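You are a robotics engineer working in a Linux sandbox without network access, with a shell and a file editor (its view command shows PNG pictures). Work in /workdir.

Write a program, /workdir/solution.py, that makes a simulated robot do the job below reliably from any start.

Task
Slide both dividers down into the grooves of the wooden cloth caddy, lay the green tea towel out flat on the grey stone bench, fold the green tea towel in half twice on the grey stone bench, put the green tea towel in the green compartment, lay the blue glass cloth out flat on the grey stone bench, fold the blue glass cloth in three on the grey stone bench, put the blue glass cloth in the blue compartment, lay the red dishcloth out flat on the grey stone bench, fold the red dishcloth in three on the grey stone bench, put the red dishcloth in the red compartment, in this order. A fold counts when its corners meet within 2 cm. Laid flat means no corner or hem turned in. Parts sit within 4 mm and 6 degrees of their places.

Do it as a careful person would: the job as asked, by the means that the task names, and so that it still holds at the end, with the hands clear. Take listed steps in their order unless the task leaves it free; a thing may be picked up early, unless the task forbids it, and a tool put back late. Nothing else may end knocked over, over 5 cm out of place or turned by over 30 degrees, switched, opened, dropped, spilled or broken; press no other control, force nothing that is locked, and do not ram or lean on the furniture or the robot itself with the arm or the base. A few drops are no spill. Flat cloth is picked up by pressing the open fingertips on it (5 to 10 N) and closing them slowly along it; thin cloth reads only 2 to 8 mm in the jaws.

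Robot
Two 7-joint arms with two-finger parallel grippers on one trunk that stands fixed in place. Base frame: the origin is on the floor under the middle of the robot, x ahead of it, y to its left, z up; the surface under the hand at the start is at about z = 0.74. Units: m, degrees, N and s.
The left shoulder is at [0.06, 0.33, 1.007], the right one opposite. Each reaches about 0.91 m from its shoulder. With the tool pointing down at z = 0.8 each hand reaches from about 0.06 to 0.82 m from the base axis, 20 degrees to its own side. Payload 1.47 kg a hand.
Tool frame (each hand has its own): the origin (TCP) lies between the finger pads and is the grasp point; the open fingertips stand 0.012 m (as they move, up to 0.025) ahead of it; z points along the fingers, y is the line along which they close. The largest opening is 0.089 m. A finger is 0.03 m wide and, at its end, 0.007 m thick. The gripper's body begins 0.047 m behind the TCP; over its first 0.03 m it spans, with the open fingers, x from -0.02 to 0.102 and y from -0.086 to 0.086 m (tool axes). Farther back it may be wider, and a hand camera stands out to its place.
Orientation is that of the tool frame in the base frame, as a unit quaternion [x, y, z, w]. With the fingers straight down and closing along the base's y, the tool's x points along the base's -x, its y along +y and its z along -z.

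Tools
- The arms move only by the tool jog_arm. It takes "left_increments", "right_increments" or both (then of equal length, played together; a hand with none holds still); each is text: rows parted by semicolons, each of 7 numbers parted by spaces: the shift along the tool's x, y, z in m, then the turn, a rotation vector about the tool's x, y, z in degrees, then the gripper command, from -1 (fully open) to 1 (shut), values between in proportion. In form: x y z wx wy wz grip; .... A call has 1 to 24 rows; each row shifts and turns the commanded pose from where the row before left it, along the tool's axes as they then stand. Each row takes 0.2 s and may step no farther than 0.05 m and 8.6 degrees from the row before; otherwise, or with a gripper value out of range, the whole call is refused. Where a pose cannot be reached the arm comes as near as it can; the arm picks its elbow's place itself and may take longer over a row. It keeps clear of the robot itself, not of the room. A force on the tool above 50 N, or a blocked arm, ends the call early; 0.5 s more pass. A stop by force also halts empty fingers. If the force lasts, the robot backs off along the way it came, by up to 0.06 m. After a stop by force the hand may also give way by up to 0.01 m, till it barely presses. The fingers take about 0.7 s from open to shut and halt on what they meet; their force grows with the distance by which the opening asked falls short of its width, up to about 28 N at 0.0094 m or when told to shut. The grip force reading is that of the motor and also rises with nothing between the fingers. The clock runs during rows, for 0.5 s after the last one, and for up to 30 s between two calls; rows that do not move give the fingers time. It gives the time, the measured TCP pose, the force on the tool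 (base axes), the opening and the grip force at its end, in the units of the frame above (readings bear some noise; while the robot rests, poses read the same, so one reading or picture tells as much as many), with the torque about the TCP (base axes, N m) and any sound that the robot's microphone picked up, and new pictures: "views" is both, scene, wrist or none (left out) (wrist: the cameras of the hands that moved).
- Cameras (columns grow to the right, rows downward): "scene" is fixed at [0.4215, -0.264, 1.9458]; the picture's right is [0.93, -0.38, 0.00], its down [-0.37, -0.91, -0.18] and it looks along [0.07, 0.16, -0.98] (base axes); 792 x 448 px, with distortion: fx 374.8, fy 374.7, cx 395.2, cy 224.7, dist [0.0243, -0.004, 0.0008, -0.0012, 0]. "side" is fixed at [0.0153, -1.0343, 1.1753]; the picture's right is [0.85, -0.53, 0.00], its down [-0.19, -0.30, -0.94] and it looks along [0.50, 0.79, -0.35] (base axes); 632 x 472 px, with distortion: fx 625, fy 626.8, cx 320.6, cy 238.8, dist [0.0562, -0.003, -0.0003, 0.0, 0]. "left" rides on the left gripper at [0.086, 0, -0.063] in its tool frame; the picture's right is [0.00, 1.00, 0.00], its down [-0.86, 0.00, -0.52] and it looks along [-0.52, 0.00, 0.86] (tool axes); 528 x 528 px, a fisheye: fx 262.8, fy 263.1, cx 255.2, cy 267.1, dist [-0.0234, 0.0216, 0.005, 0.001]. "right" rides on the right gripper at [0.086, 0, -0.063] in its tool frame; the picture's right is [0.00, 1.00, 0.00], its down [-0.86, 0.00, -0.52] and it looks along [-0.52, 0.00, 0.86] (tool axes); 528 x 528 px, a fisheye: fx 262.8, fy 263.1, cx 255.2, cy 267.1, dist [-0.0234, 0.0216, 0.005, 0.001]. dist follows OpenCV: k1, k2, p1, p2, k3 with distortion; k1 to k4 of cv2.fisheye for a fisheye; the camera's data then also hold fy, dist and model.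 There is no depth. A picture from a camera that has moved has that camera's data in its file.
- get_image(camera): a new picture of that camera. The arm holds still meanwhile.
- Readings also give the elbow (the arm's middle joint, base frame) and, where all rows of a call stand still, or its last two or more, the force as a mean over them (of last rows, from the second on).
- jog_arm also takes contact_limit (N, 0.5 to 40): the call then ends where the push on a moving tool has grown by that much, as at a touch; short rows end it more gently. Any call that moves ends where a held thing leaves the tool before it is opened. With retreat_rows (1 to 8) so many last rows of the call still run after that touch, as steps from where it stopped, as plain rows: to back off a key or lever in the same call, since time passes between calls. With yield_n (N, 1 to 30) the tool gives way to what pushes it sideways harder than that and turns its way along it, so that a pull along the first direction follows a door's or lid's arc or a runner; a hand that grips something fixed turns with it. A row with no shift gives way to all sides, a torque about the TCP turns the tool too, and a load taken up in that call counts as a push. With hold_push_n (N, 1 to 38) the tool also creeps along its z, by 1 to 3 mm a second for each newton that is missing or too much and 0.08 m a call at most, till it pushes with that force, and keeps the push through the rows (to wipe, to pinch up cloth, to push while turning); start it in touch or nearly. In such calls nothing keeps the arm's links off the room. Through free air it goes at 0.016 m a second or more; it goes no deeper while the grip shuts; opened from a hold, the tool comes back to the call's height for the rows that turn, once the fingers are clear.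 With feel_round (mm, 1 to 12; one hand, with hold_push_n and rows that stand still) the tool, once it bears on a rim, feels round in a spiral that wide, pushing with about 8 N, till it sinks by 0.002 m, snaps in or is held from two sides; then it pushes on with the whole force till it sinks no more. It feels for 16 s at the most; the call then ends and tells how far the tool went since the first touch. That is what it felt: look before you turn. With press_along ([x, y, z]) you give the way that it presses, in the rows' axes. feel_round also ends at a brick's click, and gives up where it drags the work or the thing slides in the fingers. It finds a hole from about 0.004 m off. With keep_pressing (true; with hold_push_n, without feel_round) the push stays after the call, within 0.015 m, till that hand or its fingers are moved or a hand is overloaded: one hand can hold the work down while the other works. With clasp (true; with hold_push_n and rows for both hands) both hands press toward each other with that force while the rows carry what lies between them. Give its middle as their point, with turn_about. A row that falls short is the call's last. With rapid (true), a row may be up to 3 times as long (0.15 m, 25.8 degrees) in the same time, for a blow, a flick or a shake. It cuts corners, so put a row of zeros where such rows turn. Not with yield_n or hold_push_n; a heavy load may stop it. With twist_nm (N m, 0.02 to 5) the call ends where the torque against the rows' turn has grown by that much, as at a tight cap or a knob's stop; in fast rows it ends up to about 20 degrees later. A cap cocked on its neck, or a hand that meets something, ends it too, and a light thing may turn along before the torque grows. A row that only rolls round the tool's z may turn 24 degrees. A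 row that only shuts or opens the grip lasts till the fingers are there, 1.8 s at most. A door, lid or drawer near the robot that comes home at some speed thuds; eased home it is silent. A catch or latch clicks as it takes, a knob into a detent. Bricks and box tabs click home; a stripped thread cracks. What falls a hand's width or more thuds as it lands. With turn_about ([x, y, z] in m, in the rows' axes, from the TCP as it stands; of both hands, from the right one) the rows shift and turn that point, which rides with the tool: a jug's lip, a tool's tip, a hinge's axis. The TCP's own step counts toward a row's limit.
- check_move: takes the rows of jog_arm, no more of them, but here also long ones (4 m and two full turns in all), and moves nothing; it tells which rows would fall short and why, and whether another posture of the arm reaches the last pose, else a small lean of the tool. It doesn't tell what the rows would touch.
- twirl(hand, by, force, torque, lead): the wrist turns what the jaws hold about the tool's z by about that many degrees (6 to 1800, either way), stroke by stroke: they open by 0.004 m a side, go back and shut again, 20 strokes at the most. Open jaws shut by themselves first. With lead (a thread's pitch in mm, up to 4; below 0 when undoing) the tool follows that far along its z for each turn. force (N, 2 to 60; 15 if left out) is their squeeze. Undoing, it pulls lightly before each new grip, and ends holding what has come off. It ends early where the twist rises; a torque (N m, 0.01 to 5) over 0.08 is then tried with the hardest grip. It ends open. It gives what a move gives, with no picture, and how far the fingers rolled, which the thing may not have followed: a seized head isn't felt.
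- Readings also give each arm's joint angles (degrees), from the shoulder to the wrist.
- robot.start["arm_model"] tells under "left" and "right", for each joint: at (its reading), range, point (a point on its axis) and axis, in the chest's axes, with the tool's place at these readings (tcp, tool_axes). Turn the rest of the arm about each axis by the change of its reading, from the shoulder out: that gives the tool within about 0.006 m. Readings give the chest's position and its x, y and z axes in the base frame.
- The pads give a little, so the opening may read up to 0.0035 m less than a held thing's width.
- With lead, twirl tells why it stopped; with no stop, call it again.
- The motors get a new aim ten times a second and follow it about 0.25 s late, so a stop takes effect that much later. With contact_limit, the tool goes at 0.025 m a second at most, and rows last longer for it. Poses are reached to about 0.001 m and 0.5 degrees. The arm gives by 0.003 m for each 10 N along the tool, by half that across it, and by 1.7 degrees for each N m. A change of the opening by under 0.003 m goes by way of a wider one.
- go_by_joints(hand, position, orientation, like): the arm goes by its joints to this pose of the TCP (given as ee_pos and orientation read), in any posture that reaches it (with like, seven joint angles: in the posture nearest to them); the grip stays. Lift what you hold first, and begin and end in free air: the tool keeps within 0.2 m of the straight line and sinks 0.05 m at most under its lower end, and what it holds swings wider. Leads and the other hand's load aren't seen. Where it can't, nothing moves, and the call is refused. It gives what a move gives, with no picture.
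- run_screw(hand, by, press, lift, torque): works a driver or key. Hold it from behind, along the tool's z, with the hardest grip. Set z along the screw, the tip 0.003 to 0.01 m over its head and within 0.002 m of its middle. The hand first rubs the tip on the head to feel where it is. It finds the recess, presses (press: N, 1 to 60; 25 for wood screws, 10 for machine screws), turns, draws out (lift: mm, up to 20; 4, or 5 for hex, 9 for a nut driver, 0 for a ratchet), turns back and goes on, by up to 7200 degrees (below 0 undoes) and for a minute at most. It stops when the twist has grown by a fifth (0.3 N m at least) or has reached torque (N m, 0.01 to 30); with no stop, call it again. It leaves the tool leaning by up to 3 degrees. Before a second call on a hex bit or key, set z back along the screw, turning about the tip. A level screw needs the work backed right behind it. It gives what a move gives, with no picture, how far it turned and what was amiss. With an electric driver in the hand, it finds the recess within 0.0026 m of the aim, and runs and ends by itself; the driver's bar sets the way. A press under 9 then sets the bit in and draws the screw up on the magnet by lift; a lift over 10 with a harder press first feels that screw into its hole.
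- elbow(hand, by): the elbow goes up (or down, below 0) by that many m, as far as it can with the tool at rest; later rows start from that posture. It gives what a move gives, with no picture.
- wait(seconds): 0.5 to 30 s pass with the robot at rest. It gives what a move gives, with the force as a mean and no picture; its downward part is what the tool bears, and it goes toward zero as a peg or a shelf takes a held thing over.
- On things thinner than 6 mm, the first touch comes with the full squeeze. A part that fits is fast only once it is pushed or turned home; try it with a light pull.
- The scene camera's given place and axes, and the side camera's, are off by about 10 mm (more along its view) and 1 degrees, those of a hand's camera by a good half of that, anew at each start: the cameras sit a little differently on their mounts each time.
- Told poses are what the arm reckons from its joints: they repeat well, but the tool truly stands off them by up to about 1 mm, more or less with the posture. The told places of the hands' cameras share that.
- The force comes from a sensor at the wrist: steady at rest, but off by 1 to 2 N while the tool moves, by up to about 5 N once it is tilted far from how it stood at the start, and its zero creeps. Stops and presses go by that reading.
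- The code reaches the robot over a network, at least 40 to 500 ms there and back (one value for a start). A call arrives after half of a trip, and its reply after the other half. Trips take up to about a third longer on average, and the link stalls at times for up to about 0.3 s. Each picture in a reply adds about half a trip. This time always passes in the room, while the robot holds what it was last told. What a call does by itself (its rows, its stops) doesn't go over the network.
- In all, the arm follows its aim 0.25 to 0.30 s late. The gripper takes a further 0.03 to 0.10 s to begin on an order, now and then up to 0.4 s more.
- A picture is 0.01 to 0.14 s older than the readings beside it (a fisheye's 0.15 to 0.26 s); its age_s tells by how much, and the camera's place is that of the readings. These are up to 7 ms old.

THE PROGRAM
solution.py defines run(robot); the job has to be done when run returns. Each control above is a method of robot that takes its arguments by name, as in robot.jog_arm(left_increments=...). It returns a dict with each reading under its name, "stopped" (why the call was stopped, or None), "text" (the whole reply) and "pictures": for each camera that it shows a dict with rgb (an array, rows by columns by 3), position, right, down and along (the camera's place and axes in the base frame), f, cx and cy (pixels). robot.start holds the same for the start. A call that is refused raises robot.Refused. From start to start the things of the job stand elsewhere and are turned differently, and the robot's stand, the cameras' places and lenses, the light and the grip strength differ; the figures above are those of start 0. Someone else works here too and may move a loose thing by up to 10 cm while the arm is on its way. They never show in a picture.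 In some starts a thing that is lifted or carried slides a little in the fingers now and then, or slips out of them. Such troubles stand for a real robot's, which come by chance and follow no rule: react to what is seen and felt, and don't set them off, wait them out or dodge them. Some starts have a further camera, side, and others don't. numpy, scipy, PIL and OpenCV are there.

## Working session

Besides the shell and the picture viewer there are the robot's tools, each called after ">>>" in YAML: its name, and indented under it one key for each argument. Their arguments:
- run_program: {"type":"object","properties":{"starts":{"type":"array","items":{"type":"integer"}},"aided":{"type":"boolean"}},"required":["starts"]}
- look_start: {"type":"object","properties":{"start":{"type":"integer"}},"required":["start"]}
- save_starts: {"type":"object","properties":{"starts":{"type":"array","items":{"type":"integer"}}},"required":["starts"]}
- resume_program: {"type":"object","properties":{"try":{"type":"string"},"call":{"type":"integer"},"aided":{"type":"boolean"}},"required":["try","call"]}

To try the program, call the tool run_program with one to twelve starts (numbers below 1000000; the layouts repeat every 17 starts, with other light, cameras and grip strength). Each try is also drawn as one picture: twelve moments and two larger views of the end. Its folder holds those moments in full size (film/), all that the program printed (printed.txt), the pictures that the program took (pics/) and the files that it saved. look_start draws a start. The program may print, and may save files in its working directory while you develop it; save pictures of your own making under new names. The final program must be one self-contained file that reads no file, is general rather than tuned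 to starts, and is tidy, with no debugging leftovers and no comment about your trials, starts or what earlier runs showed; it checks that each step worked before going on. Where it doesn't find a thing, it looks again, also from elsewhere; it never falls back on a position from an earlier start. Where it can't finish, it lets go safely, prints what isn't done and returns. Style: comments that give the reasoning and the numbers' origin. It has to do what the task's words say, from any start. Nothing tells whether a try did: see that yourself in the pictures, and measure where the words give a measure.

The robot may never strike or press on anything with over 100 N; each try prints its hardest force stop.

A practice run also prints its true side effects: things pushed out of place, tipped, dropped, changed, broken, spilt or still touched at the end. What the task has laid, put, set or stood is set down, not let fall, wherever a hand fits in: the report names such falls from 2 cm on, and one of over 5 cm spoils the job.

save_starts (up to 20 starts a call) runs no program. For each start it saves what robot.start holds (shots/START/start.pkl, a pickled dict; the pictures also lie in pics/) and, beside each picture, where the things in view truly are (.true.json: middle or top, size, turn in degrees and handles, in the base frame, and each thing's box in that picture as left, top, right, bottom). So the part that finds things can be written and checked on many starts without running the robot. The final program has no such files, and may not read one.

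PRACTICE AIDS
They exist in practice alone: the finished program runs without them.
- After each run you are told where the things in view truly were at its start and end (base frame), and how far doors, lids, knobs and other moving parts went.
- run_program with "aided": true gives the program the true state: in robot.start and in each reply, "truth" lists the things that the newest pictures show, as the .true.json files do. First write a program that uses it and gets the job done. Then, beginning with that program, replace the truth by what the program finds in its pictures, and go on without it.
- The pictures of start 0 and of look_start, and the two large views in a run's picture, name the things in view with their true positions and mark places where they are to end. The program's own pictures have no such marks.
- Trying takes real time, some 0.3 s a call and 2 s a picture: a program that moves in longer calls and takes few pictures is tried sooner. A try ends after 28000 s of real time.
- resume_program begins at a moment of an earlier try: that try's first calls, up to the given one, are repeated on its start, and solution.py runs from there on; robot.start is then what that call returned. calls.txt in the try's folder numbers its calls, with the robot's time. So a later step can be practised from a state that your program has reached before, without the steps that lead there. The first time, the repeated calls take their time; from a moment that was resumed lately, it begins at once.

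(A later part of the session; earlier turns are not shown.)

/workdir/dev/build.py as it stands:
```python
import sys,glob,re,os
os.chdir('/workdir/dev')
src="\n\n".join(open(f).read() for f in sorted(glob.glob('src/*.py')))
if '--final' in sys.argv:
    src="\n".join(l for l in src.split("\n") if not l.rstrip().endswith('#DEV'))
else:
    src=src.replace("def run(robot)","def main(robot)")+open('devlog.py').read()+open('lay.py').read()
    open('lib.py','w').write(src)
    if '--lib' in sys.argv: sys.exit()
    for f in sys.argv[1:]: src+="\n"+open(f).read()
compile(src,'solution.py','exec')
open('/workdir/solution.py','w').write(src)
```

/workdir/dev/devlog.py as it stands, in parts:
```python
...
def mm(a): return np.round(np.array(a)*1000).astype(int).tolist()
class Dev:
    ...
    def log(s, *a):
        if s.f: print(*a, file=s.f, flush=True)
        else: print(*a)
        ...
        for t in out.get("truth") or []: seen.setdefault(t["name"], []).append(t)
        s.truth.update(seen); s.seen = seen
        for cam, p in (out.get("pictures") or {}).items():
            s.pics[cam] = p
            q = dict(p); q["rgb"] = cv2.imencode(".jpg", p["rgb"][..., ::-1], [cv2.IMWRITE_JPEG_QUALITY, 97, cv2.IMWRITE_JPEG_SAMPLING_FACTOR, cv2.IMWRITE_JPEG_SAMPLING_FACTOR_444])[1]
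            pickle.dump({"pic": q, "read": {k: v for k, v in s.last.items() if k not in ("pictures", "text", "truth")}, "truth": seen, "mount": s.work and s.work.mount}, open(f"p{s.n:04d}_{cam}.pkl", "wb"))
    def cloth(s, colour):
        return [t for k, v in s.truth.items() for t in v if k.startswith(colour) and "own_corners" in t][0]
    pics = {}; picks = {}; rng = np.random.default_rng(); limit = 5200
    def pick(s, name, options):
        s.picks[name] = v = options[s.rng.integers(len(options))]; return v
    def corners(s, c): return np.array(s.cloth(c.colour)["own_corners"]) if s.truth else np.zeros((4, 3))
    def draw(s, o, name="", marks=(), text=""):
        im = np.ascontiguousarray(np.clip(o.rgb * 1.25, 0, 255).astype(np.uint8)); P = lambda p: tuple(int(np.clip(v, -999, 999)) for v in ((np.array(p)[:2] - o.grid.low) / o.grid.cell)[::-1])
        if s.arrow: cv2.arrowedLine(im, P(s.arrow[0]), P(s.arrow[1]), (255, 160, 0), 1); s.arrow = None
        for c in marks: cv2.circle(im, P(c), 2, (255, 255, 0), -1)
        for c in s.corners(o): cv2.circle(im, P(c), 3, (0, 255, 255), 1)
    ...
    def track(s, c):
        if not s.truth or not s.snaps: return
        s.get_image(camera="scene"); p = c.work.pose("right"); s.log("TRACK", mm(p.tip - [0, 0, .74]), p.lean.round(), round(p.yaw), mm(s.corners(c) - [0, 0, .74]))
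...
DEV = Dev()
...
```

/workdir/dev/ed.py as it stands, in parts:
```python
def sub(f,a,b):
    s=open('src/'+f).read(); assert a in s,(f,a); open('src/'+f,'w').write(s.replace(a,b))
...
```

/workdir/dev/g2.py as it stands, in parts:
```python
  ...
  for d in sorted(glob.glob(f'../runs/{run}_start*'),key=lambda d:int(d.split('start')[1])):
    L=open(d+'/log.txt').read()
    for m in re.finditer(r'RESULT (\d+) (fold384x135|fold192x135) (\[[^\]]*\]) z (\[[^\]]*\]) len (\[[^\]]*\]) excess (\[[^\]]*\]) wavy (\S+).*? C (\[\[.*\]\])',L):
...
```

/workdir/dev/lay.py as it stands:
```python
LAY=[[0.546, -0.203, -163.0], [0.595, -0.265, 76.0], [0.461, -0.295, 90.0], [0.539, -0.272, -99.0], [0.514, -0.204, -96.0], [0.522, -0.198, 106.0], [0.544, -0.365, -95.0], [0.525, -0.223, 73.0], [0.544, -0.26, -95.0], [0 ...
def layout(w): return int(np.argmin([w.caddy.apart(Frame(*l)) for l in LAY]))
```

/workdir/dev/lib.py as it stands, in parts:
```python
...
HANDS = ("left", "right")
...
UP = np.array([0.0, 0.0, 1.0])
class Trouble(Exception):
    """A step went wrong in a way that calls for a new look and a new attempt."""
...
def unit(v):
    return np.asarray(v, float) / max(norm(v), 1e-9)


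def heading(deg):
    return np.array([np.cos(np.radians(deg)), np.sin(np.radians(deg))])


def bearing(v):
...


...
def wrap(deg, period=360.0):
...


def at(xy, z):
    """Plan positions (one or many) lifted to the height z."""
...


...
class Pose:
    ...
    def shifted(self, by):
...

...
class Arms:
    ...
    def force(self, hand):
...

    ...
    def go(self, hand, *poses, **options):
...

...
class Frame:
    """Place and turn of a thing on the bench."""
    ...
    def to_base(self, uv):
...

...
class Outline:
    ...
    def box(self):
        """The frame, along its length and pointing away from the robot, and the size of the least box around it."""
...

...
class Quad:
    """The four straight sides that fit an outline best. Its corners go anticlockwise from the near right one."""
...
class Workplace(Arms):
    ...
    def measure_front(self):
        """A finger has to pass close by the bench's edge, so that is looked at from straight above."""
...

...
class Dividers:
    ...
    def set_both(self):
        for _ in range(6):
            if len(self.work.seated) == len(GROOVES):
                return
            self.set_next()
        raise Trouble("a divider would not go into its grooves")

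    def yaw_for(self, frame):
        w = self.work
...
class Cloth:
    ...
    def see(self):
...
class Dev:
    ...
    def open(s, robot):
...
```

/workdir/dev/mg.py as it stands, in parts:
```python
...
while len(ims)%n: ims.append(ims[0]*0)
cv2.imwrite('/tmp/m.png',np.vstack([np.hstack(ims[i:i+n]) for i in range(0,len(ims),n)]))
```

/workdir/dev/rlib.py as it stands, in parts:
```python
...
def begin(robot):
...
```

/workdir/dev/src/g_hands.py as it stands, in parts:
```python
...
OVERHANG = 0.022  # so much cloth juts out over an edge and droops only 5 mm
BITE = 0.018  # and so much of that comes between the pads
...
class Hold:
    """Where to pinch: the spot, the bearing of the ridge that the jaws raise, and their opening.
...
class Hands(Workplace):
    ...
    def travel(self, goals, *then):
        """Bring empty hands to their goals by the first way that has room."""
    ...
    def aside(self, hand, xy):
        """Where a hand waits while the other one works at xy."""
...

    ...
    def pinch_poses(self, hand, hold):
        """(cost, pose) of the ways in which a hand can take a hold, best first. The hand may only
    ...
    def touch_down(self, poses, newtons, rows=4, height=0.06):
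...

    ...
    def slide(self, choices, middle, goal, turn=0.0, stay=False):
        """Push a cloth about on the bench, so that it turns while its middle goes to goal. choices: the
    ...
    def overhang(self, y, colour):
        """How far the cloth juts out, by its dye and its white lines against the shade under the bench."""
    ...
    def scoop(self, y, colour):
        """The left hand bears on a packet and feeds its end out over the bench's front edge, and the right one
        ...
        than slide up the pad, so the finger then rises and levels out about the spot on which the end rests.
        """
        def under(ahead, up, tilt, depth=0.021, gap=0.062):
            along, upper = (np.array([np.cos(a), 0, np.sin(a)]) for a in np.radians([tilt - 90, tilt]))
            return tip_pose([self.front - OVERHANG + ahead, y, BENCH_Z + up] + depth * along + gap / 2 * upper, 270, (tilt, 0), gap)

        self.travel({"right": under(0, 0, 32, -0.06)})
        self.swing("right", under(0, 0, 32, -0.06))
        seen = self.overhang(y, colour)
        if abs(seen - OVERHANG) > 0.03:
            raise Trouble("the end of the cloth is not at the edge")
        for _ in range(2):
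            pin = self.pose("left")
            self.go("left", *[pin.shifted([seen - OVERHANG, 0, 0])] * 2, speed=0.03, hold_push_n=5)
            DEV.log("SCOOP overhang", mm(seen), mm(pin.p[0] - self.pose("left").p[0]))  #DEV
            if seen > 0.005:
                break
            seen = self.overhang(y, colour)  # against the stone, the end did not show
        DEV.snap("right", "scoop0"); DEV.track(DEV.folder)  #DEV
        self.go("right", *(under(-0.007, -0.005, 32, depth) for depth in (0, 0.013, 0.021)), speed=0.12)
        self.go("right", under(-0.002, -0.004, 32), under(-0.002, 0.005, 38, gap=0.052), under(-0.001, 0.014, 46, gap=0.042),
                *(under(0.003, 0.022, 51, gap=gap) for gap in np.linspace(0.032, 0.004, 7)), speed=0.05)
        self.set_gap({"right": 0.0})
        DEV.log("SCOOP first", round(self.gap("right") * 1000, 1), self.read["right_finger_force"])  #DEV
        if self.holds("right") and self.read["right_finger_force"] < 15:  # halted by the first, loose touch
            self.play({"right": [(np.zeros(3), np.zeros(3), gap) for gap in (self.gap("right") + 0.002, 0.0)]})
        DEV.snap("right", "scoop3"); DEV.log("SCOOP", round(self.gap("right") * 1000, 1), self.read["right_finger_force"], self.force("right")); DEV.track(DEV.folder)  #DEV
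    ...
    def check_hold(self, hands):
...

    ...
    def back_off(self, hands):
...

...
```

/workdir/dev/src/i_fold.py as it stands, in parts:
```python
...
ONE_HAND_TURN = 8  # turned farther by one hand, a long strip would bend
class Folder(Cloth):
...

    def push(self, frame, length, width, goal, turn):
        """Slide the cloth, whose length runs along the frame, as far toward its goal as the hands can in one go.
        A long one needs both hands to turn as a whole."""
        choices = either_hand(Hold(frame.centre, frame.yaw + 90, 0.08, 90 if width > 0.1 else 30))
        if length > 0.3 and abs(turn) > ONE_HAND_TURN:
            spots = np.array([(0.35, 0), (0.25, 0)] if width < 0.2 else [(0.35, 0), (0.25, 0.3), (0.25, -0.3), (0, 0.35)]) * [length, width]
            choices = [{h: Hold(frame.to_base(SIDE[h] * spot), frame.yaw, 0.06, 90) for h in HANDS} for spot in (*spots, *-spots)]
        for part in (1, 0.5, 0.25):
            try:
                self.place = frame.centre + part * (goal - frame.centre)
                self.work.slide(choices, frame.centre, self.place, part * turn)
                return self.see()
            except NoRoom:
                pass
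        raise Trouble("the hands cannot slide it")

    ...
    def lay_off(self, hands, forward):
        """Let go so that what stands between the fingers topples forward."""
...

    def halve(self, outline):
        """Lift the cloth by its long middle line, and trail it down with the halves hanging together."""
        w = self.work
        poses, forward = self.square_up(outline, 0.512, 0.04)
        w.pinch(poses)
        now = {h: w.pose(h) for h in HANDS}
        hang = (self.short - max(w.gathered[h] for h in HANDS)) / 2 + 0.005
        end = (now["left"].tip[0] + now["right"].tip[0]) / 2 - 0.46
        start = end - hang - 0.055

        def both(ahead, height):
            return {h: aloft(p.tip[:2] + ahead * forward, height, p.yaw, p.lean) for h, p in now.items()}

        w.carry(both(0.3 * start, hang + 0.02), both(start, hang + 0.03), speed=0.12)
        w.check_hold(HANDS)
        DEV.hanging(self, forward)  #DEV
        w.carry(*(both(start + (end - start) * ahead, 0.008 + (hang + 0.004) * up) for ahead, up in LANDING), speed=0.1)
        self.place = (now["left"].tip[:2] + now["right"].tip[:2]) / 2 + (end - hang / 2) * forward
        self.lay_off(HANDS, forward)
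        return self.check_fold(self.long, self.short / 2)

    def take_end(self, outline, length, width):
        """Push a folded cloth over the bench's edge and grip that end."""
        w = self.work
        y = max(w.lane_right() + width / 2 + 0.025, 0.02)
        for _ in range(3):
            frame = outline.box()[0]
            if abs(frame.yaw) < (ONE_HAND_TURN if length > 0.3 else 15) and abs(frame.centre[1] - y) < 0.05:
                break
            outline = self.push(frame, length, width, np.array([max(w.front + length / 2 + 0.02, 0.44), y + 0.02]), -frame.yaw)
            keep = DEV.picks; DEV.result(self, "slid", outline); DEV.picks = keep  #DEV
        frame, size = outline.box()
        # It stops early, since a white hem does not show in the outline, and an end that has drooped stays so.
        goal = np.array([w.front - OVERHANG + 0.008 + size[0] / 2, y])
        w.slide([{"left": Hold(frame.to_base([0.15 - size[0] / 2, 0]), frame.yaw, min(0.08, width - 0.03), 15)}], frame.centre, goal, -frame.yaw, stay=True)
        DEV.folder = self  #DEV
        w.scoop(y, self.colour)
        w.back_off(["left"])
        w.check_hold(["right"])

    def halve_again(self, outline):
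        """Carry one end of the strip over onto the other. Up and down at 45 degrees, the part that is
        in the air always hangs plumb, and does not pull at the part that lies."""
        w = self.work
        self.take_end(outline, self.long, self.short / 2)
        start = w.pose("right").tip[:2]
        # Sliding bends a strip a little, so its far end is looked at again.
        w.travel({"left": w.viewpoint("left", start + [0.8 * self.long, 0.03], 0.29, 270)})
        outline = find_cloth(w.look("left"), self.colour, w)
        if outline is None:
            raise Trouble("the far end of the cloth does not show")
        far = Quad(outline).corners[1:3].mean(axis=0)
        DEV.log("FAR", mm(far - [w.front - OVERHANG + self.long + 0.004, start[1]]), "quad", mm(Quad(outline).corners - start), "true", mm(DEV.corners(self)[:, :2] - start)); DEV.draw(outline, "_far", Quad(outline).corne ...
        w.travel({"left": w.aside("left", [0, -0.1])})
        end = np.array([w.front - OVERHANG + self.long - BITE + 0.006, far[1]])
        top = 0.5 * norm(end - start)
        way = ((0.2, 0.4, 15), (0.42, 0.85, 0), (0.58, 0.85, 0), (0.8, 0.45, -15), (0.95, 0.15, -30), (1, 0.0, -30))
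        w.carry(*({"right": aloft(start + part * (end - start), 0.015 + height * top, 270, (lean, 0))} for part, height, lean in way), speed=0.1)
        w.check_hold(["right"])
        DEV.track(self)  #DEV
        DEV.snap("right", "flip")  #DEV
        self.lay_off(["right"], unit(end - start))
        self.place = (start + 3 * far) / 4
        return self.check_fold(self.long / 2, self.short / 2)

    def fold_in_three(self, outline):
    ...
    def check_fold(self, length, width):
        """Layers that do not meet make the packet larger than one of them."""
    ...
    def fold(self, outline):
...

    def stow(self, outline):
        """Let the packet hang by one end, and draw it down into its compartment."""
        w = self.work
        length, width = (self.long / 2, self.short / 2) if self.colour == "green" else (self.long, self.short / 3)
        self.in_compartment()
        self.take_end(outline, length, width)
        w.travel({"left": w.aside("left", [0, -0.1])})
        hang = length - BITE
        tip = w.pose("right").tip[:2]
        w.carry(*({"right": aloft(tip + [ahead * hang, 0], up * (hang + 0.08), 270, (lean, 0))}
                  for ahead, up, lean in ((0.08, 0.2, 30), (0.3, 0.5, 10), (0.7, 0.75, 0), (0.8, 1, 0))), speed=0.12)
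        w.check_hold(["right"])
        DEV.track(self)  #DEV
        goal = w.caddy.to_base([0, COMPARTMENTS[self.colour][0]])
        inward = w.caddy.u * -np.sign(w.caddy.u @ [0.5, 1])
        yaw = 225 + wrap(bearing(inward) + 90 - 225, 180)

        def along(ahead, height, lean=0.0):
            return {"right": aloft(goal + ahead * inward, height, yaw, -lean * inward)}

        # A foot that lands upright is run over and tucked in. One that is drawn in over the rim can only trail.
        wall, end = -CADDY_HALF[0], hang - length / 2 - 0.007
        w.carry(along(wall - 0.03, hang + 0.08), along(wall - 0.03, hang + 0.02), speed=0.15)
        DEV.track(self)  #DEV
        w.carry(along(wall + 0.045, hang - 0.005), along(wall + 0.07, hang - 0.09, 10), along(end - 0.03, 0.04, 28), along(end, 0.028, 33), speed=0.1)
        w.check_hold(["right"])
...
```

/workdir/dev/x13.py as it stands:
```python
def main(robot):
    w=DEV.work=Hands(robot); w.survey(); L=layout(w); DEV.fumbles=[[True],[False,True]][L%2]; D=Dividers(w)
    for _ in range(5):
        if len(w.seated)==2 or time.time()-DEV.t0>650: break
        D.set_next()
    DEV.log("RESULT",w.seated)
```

```bash
cd /workdir/dev; cp -r src src_old4; cat ed.py; python3 - <<'E'
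from ed import sub,cut
sub('i_fold.py','''    def push(self, frame''','''    open_side = np.zeros(2)  # from the middle of a folded towel toward its loose corners

    def push(self, frame''')
sub('i_fold.py','''                self.work.slide(choices, frame.centre, self.place, part * turn)
''','''                self.work.slide(choices, frame.centre, self.place, part * turn)
                self.open_side = Frame(0, 0, part * turn).to_base(self.open_side)
''')
sub('i_fold.py','''        self.lay_off(HANDS, forward)
        return self.check_fold(self.long, self.short / 2)''','''        self.lay_off(HANDS, forward)
        self.open_side = forward
        return self.check_fold(self.long, self.short / 2)''')
sub('i_fold.py','''    def take_end(self, outline, length, width):
        """Push a folded cloth over the bench's edge and grip that end."""
''','''    def take_end(self, outline, length, width, aside=0.0):
        """Push a folded cloth over the bench's edge and grip that end, aside from its middle toward the loose corners.
        Corners that hang free would spread, so if they all lie at one end, it is that one."""
''')
sub('i_fold.py','''        for _ in range(3):
            frame = outline.box()[0]
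            if abs(frame.yaw) < (ONE_HAND_TURN if length > 0.3 else 15) and abs(frame.centre[1] - y) < 0.05:
                break
            outline = self.push(frame, length, width, np.array([max(w.front + length / 2 + 0.02, 0.44), y + 0.02]), -frame.yaw)
''','''        for _ in range(6):
            frame = outline.box()[0]
            turn = wrap(180 * (self.open_side @ frame.u > 0.5) - frame.yaw)
            if abs(turn) < (ONE_HAND_TURN if length > 0.3 else 15) and abs(frame.centre[1] - y) < 0.05:
                break
            outline = self.push(frame, length, width, np.array([max(w.front + length / 2 + 0.02, 0.44), y + 0.02]), turn)
''')
sub('i_fold.py','''        w.scoop(y, self.colour)
        w.back_off(["left"])
        w.check_hold(["right"])
''','''        aside *= np.sign(self.open_side[1])
        w.scoop(y + aside, self.colour)
        w.back_off(["left"])
        w.check_hold(["right"])
        return aside
''')
sub('i_fold.py','''        self.take_end(outline, self.long, self.short / 2)
''','''        aside = self.take_end(outline, self.long, self.short / 2, DEV.pick("aside2", DEV.aside2))
''')
sub('i_fold.py','''- BITE + 0.006, far[1]])''','''- BITE + 0.006, far[1] + aside])''')
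sub('i_fold.py','''        self.place = (start + 3 * far) / 4
        return self.check_fold(self.long / 2, self.short / 2)
''','''        self.place, self.open_side = (start + 3 * far) / 4, np.array([1, np.sign(self.open_side[1])])
        outline = self.check_fold(self.long / 2, self.short / 2)
        self.feel_corner(outline)
        return outline

    def feel_corner(self, outline):
        w = self.work
        corners = Quad(outline).corners
        corner = corners[(corners @ self.open_side).argmax()]
        inward = -unit(self.open_side)
        out = []
        for _, pose in w.pinch_poses("left", Hold(corner + 0.03 * inward, bearing(inward), 0.0, 0))[:1]:
            for by in (0.045, 0.015, 0.0, -0.008):
                w.touch_down({"left": pose.shifted(at(by * inward, 0))}, 3, rows=10, height=0.06 if by > 0.04 else 0.03)
                out.append((round(float(w.pose("left").p[2] - pose.p[2]) * 1000, 1), float(w.force("left")[2])))
                w.go("left", w.pose("left").shifted(UP * 0.025))
            w.back_off(["left"])
            DEV.log("FEEL", out, pose.lean.round(), mm((DEV.corners(self)[:, :2] - corner) * -np.sign(self.open_side))); DEV.track(self)  #DEV
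''')
sub('i_fold.py','''        self.take_end(outline, length, width)
''','''        aside = self.take_end(outline, length, width, DEV.pick("aside3", DEV.aside3))
''')
sub('i_fold.py','''        yaw = 225 + wrap(bearing(inward) + 90 - 225, 180)
''','''        yaw = 225 + wrap(bearing(inward) + 90 - 225, 180)
        goal = goal - 0.7 * aside * heading(yaw)
''')
sub('g_hands.py','''        seen = self.overhang(y, colour)
        if abs(seen - OVERHANG) > 0.03:
            raise Trouble("the end of the cloth is not at the edge")
        for _ in range(2):
            pin = self.pose("left")
            self.go("left", *[pin.shifted([seen - OVERHANG, 0, 0])] * 2, speed=0.03, hold_push_n=5)
            DEV.log("SCOOP overhang", mm(seen), mm(pin.p[0] - self.pose("left").p[0]))  #DEV
            if seen > 0.005:
                break
            seen = self.overhang(y, colour)  # against the stone, the end did not show
''','''        for _ in range(5):
            # While it is still on the stone the end hardly shows, so it is fed out in short steps.
            pin, seen = self.pose("left"), self.overhang(y, colour)
            self.go("left", *[pin.shifted([seen - OVERHANG if seen > 0.005 else -0.011, 0, 0])] * 2, speed=0.03, hold_push_n=5)
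            DEV.log("SCOOP overhang", mm(seen), mm(pin.p[0] - self.pose("left").p[0]))  #DEV
            if seen > 0.005:
                break
        else:
            raise Trouble("the end of the cloth is not at the edge")
''')
E
sed -i 's/^    pics = {}; picks = {}/    aside2 = (0.0, 0.02, 0.035); aside3 = (0.0, 0.015, 0.03)\n&/' devlog.py
cat > x10.py <<'E'
def main(robot):
    w,c=begin(robot); w.travel({"left":w.aside("left",[0,-0.1])}); w.measure_front(); DEV.log("bench",w.front,w.back,w.left_wall)
    DEV.aside2=(0.03,); DEV.aside3=(0.02,)
    o=c.see()
    if c.colour=="green": o=c.fold(o)
    c.stow(o)
E
python3 build.py rlib.py x10.py
```

```text
def sub(f,a,b):
    s=open('src/'+f).read(); assert a in s,(f,a); open('src/'+f,'w').write(s.replace(a,b))
def cut(f,a,b,new):
    s=open('src/'+f).read(); i=s.index(a); j=s.index(b,i) if b else len(s); open('src/'+f,'w').write(s[:i]+new+s[j:])
```

>>> resume_program:
  try: "027_start75"
  call: 168
  aided: true

```text
start 75: the program ran to its end; ended at 663 s after 126 calls; force stops 0; side effects: none; picture: runs/040_start75/film.png
truly, at the start (base frame, m): wooden cloth caddy middle [0.525, -0.223, 0.765], turned 73.0 degrees; caddy divider middle [0.42, -0.539, 0.766], turned -5.0 degrees; caddy divider middle [0.416, -0.583, 0.766], turned -5.0 degrees; green tea towel middle [0.716, 0.271, 0.763], its own corners [[0.631, 0.304, 0.741], [0.667, 0.175, 0.745], [0.755, 0.291, 0.757], [0.718, 0.426, 0.742]], 26% lying open; grey stone bench top [0.512, -0.4, 0.74], turned -90.0 degrees; green compartment top [0.411, -0.189, 0.745], turned 73.0 degrees; blue glass cloth middle [0.299, 0.246, 0.764], its own corners [[0.349, 0.293, 0.741], [0.395, 0.249, 0.742], [0.252, 0.137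, 0.746], [0.318, 0.241, 0.77]], 30% lying open; blue compartment top [0.552, -0.232, 0.745], turned 73.0 degrees; red dishcloth middle [0.479, 0.288, 0.757], its own corners [[0.489, 0.296, 0.741], [0.453, 0.258, 0.741], [0.463, 0.356, 0.755], [0.538, 0.328, 0.741]], 21% lying open; red compartment top [0.666, -0.267, 0.745], turned 73.0 degrees; pink tray middle [0.418, -0.561, 0.749], turned -95.0 degrees
truly, at the end (base frame, m): wooden cloth caddy middle [0.529, -0.225, 0.765], turned 73.0 degrees; caddy divider middle [0.498, -0.216, 0.767], turned 73.0 degrees; caddy divider middle [0.612, -0.251, 0.767], turned 73.0 degrees; green tea towel middle [0.416, -0.19, 0.749], its own corners [[0.318, -0.25, 0.751], [0.412, -0.217, 0.752], [0.326, -0.258, 0.746], [0.32, -0.255, 0.751]], 27% lying open; grey stone bench top [0.512, -0.4, 0.74], turned -90.0 degrees; green compartment top [0.415, -0.19, 0.745], turned 73.0 degrees; blue glass cloth middle [0.388, -0.782, 0.751], its own corners [[0.434, -0.835, 0.741], [0.447, -0.842, 0.742], [0.329, -0.785, 0.761], [0.428, -0.715, 0.744]], 28% lying open; blue compartment top [0.556, -0.234, 0.745], turned 73.0 degrees; red dishcloth middle [0.357, -1.025, 0.752], its own corners [[0.493, -1.032, 0.749], [0.293, -1.036, 0.741], [0.3, -0.99, 0.777], [0.312, -0.985, 0.741]], 29% lying open; red compartment top [0.669, -0.269, 0.745], turned 73.0 degrees
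```

```bash
cd /workdir/dev; cat > one.py <<'E'
import sys,glob,cv2,numpy as np,re
d=glob.glob(f'../runs/{sys.argv[1]}*')[0]; a,b=(int(x) for x in sys.argv[2:4]) if len(sys.argv)>2 else (0,9999); n=0
for l in open(d+'/log.txt'):
    if l[0]=='#': n=int(l[1:].split()[0])
    if a<=n<=b and l.startswith(('RESULT','FEEL','TRACK','SCOOP','TROUBLE','Trace','PINCH','NO ')) and 'slid' not in l: print(n,l.strip().replace(', ',',')[:190])
ims=[]
for f in sorted(glob.glob(d+'/d*.jpg')):
    k=f.split('/')[-1]
    if not a<=int(k[1:5])<=b or '_end' in k or 'far' in k: continue
    im=cv2.imread(f); s=300/max(im.shape[:2]); im=cv2.resize(im,None,fx=s,fy=s); c=np.zeros((300,300,3),np.uint8); c[:im.shape[0],:im.shape[1]]=im; cv2.putText(c,k[1:-4],(2,14),0,.5,(0,255,255),1); ims.append(c)
while len(ims)%4: ims.append(ims[0]*0)
cv2.imwrite('/tmp/m.png',np.vstack([np.hstack(ims[i:i+4]) for i in range(0,len(ims),4)]))
E
python3 one.py 040
```

```text
14 RESULT 14 before [276,273,388,388,476,475] z [0,0,0,3] len [271,374,271,377] skew 5  C [[141,-194],[-135,-199],[-142,189],[131,194]]
17 PINCH 8 l 40 p0 0.0/23 =0.0 r 40 p0 2.4/17 =2.4
22 PINCH 8 l 48 p1 2.9/10 =2.4
31 RESULT 31 fold384x135 [9,11,388,395,394,389] z [1,0,0,6] len [134,383,134,380] excess [7,8] wavy 9.8  C [[67,-199],[58,-200],[48,195],[55,189]]
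46 SCOOP overhang 9 12
48 TRACK [200,46,67] [32. -0.] 270 [[596,145,2],[597,136,1],[207,134,-6],[211,140,5]]
51 SCOOP first 2.9 28.0
52 SCOOP 2.9 28.0 [-1.5 -0.2 -2. ]
53 TRACK [226,47,10] [51.  0.] 270 [[595,145,2],[597,136,1],[203,132,3],[209,137,4]]
60 TRACK [578,46,15] [-18.   7.] 270 [[598,147,2],[599,138,1],[597,127,23],[599,133,8]]
68 RESULT 68 fold192x135 [9,9,7,9,16,4] z [1,0,8,3] len [190,138,193,134] excess [3,6] wavy 5.7 {'aside2': 0.03} C [[91,73],[92,64],[92,59],[91,66]]
81 FEEL [(2.6,3.1),(3.8,2.6),(4.1,2.8),(4.1,3.7)] [-0.  0.] [[8,138],[6,129],[7,124],[7,131]]
82 TRACK [421,-350,216] [ 0. -0.] 170 [[598,146,2],[600,137,1],[599,132,9],[599,139,4]]
105 SCOOP overhang 10 12
107 TRACK [199,95,68] [32. -0.] 270 [[208,3,-1],[207,13,-3],[207,16,9],[207,10,4]]
110 SCOOP first 4.5 27.9
111 SCOOP 4.5 27.9 [-0.6 -0.1 -1.8]
112 TRACK [225,96,11] [51.  0.] 270 [[205,7,4],[206,14,3],[206,19,16],[206,14,7]]
116 TRACK [364,96,253] [-0. -0.] 270 [[350,7,264],[333,94,213],[377,17,271],[369,11,264]]
118 TRACK [485,-20,194] [ 0. -0.] 162 [[408,24,203],[488,16,153],[404,-13,210],[400,-6,201]]
121 TRACK [408,-261,28] [ 7. 23.] 163 [[320,-244,33],[413,-216,13],[327,-254,28],[323,-249,30]]
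126 RESULT 126 stowed [100,8,5,95,12,100] z [5,6,0,5] {'aside3': 0.02} C [[-87,76],[-28,-4],[-93,66],[-92,73]] 0.765
```

View /tmp/m.png

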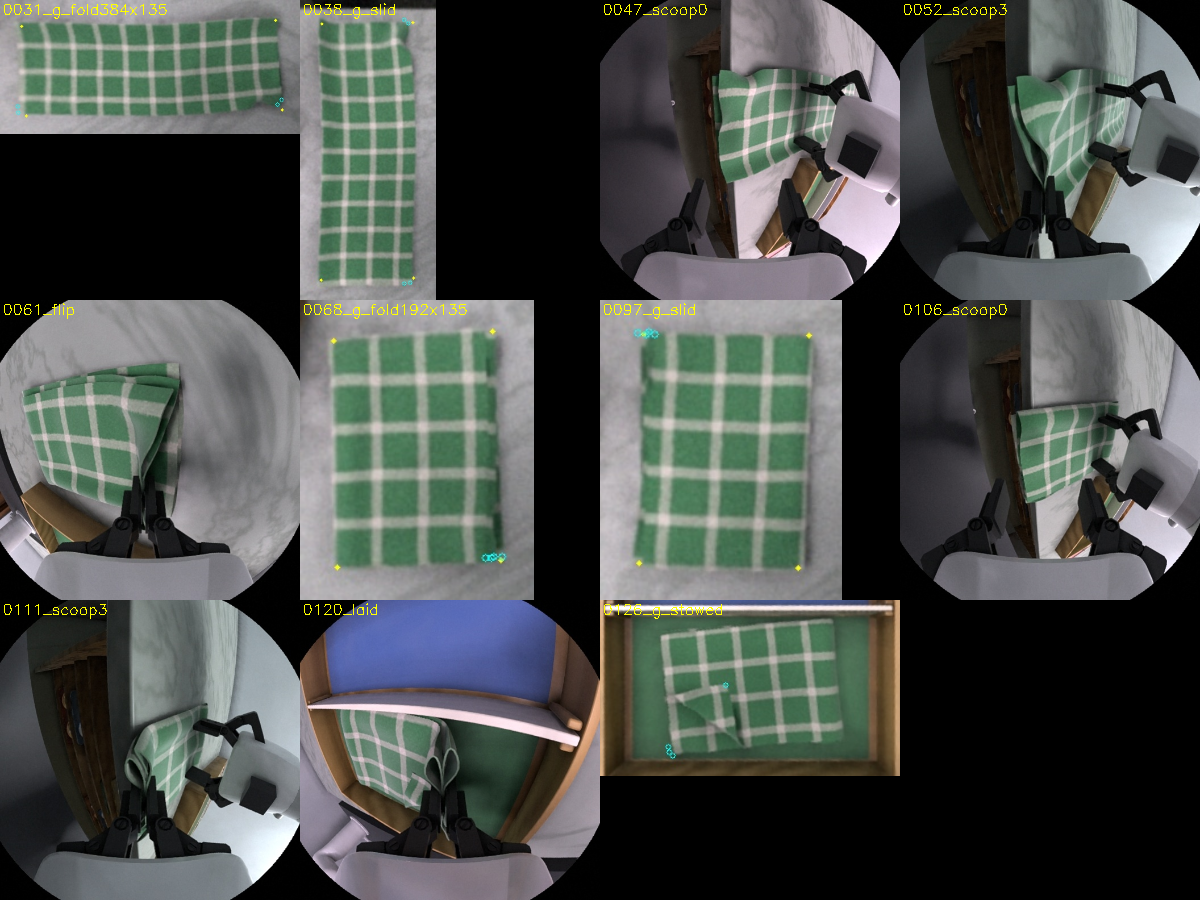

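```bash
cd /workdir/dev; sed -i 's/self.open_side = forward/self.open_side = -forward/' src/i_fold.py; python3 build.py rlib.py x10.py
```

```text
(no output)
```

>>> resume_program:
  try: "027_start75"
  call: 168
  aided: true

```text
start 75: the program ran to its end; ended at 530 s after 64 calls; force stops 0; side effects: none; picture: runs/041_start75/film.png
truly, at the start (base frame, m): wooden cloth caddy middle [0.525, -0.223, 0.765], turned 73.0 degrees; caddy divider middle [0.42, -0.539, 0.766], turned -5.0 degrees; caddy divider middle [0.416, -0.583, 0.766], turned -5.0 degrees; green tea towel middle [0.716, 0.271, 0.763], its own corners [[0.631, 0.304, 0.741], [0.667, 0.175, 0.745], [0.755, 0.291, 0.757], [0.718, 0.426, 0.742]], 26% lying open; grey stone bench top [0.512, -0.4, 0.74], turned -90.0 degrees; green compartment top [0.411, -0.189, 0.745], turned 73.0 degrees; blue glass cloth middle [0.299, 0.246, 0.764], its own corners [[0.349, 0.293, 0.741], [0.395, 0.249, 0.742], [0.252, 0.137, 0.746], [0.318, 0.241, 0.77]], 30% lying open; blue compartment top [0.552, -0.232, 0.745], turned 73.0 degrees; red dishcloth middle [0.479, 0.288, 0.757], its own corners [[0.489, 0.296, 0.741], [0.453, 0.258, 0.741], [0.463, 0.356, 0.755], [0.538, 0.328, 0.741]], 21% lying open; red compartment top [0.666, -0.267, 0.745], turned 73.0 degrees; pink tray middle [0.418, -0.561, 0.749], turned -95.0 degrees
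truly, at the end (base frame, m): wooden cloth caddy middle [0.529, -0.225, 0.765], turned 73.0 degrees; caddy divider middle [0.498, -0.216, 0.767], turned 73.0 degrees; caddy divider middle [0.612, -0.251, 0.767], turned 73.0 degrees; green tea towel middle [0.507, 0.085, 0.746], its own corners [[0.603, 0.149, 0.742], [0.603, 0.139, 0.741], [0.605, 0.131, 0.754], [0.608, 0.137, 0.747]], 26% lying open; grey stone bench top [0.512, -0.4, 0.74], turned -90.0 degrees; green compartment top [0.415, -0.19, 0.745], turned 73.0 degrees; blue glass cloth middle [0.388, -0.782, 0.751], its own corners [[0.434, -0.835, 0.741], [0.447, -0.842, 0.742], [0.329, -0.785, 0.761], [0.428, -0.715, 0.744]], 28% lying open; blue compartment top [0.556, -0.234, 0.745], turned 73.0 degrees; red dishcloth middle [0.357, -1.025, 0.752], its own corners [[0.493, -1.032, 0.749], [0.293, -1.036, 0.741], [0.3, -0.99, 0.777], [0.312, -0.985, 0.741]], 29% lying open; red compartment top [0.669, -0.269, 0.745], turned 73.0 degrees; pink tray middle [0.418, -0.56, 0.749], turned -96.0 degrees
   outline = self.check_fold(self.long / 2, self.short / 2)
  File "solution.py", line 2021, in check_fold
    raise Trouble("the fold came out crooked")
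<run_path>.Trouble: the fold came out crooked
```

```bash
cd /workdir/dev; python3 one.py 041
```

```text
14 RESULT 14 before [275,271,389,388,476,474] z [0,0,0,3] len [270,374,271,377] skew 4  C [[140,-194],[-135,-199],[-142,189],[129,195]]
17 PINCH 8 l 40 p1 2.4/21 =2.4 r 40 p0 2.4/19 =2.4
26 RESULT 26 fold384x135 [9,6,394,395,394,395] z [1,0,0,5] len [135,383,135,382] excess [10,7] wavy 7.8  C [[66,-199],[57,-200],[54,195],[58,195]]
41 SCOOP overhang 6 15
43 TRACK [199,106,68] [32. -0.] 270 [[593,150,2],[595,141,1],[203,131,-8],[202,135,1]]
46 SCOOP first 3.2 4.7
48 SCOOP 2.9 28.0 [-1.2 -0.3 -1.9]
49 TRACK [225,106,10] [51.  0.] 270 [[593,150,2],[594,141,1],[209,131,22],[206,135,26]]
56 TRACK [576,108,16] [-13.  12.] 270 [[603,148,2],[604,139,1],[580,129,39],[582,133,43]]
64 RESULT 64 fold192x135 [10,10,14,15,22,8] z [1,0,13,6] len [184,140,195,133] excess [5,5] wavy 41.3 {'aside2': 0.03} C [[96,67],[96,57],[98,49],[101,55]]
64 Traceback (most recent call last):
```

View /tmp/m.png

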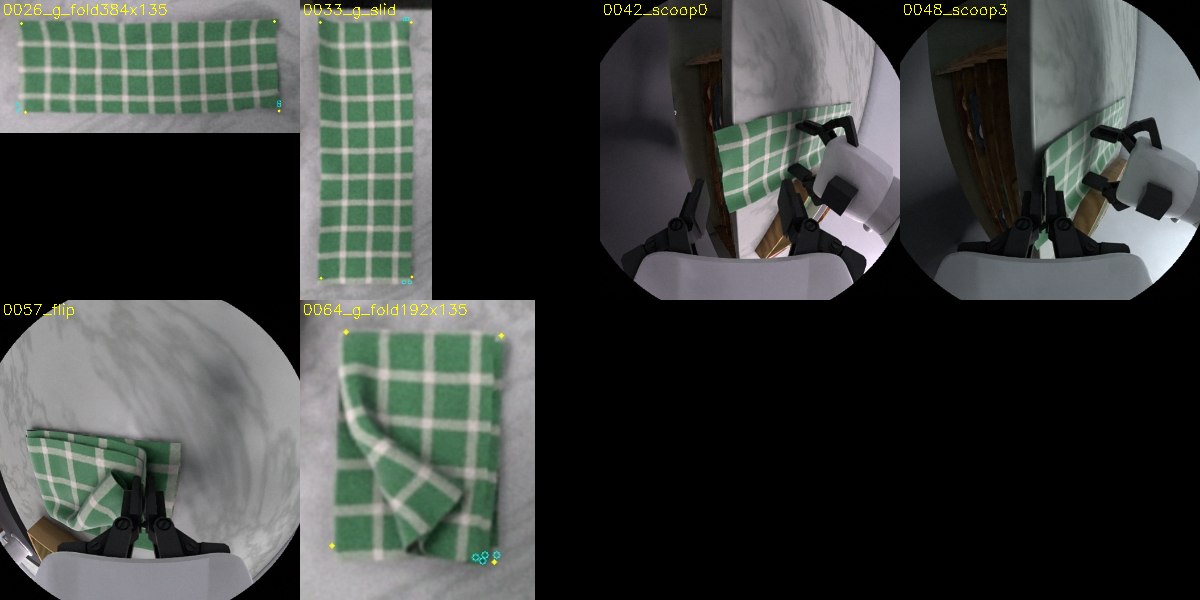

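```bash
cd /workdir/dev; sed -i 's/DEV.aside2=(0.03,); DEV.aside3=(0.02,)/DEV.aside2=(0.0,); DEV.aside3=(0.018,)/' x10.py; python3 build.py rlib.py x10.py
```

```text
(no output)
```

>>> resume_program:
  try: "027_start75"
  call: 168
  aided: true

```text
start 75: the program ran to its end; ended at 645 s after 125 calls; force stops 0; side effects: none; picture: runs/042_start75/film.png
truly, at the start (base frame, m): wooden cloth caddy middle [0.525, -0.223, 0.765], turned 73.0 degrees; caddy divider middle [0.42, -0.539, 0.766], turned -5.0 degrees; caddy divider middle [0.416, -0.583, 0.766], turned -5.0 degrees; green tea towel middle [0.716, 0.271, 0.763], its own corners [[0.631, 0.304, 0.741], [0.667, 0.175, 0.745], [0.755, 0.291, 0.757], [0.718, 0.426, 0.742]], 26% lying open; grey stone bench top [0.512, -0.4, 0.74], turned -90.0 degrees; green compartment top [0.411, -0.189, 0.745], turned 73.0 degrees; blue glass cloth middle [0.299, 0.246, 0.764], its own corners [[0.349, 0.293, 0.741], [0.395, 0.249, 0.742], [0.252, 0.137, 0.746], [0.318, 0.241, 0.77]], 30% lying open; blue compartment top [0.552, -0.232, 0.745], turned 73.0 degrees; red dishcloth middle [0.479, 0.288, 0.757], its own corners [[0.489, 0.296, 0.741], [0.453, 0.258, 0.741], [0.463, 0.356, 0.755], [0.538, 0.328, 0.741]], 21% lying open; red compartment top [0.666, -0.267, 0.745], turned 73.0 degrees; pink tray middle [0.418, -0.561, 0.749], turned -95.0 degrees
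truly, at the end (base frame, m): wooden cloth caddy middle [0.529, -0.225, 0.765], turned 73.0 degrees; caddy divider middle [0.498, -0.216, 0.767], turned 73.0 degrees; caddy divider middle [0.612, -0.251, 0.767], turned 73.0 degrees; green tea towel middle [0.413, -0.197, 0.749], its own corners [[0.322, -0.267, 0.75], [0.334, -0.269, 0.753], [0.328, -0.272, 0.746], [0.324, -0.271, 0.75]], 26% lying open; grey stone bench top [0.512, -0.4, 0.74], turned -90.0 degrees; green compartment top [0.415, -0.19, 0.745], turned 73.0 degrees; blue glass cloth middle [0.388, -0.782, 0.751], its own corners [[0.434, -0.835, 0.741], [0.447, -0.842, 0.742], [0.329, -0.785, 0.761], [0.428, -0.715, 0.744]], 28% lying open; blue compartment top [0.556, -0.234, 0.745], turned 73.0 degrees; red dishcloth middle [0.357, -1.025, 0.752], its own corners [[0.493, -1.032, 0.749], [0.293, -1.036, 0.741], [0.3, -0.99, 0.777], [0.312, -0.985, 0.741]], 29% lying open; red compartment top [0.669, -0.269, 0.745], turned 73.0 degrees
```

```bash
cd /workdir/dev; python3 one.py 042 30 999
```

```text
42 SCOOP overhang 7 15
44 TRACK [199,77,67] [32.  0.] 270 [[592,149,2],[594,139,1],[204,137,-7],[204,141,2]]
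47 SCOOP first 2.9 27.9
48 SCOOP 2.9 27.9 [-1.3 -0.2 -2. ]
49 TRACK [224,76,11] [51.  0.] 270 [[592,149,2],[594,139,1],[203,135,12],[207,140,12]]
57 TRACK [576,76,15] [-16.   9.] 270 [[600,147,3],[600,138,1],[590,132,37],[600,135,20]]
65 RESULT 65 fold192x135 [9,7,5,7,12,5] z [2,0,7,2] len [191,136,193,134] excess [4,4] wavy 3.9 {'aside2': 0.0} C [[92,69],[93,60],[95,59],[94,64]]
78 FEEL [(2.7,3.0),(4.2,3.1),(4.2,3.2),(4.4,3.1)] [-0. -0.] [[4,-1],[4,7],[2,8],[2,3]]
79 TRACK [419,-343,216] [ 0. -0.] 170 [[600,146,3],[600,138,1],[602,137,8],[602,142,3]]
101 SCOOP overhang 4 12
103 SCOOP overhang 17 5
105 TRACK [198,57,68] [32.  0.] 270 [[207,4,-6],[207,12,-8],[204,13,-2],[205,8,-6]]
108 SCOOP first 4.8 27.7
109 SCOOP 4.8 27.7 [-0.6 -0.3 -1.6]
110 TRACK [225,59,11] [51. -0.] 270 [[207,5,21],[207,20,22],[208,12,30],[206,8,24]]
115 TRACK [363,59,254] [0. 0.] 270 [[362,4,273],[362,20,275],[369,12,278],[363,8,276]]
117 TRACK [459,-11,194] [-0. -0.] 163 [[406,6,212],[426,5,215],[412,-2,217],[410,5,215]]
120 TRACK [383,-253,28] [ 6. 24.] 162 [[327,-245,44],[348,-245,50],[333,-252,45],[330,-246,47]]
125 RESULT 125 stowed [13,6,4,10,9,11] z [4,7,0,4] {'aside3': 0.018} C [[-102,67],[-101,55],[-105,60],[-106,64]] 0.767
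```

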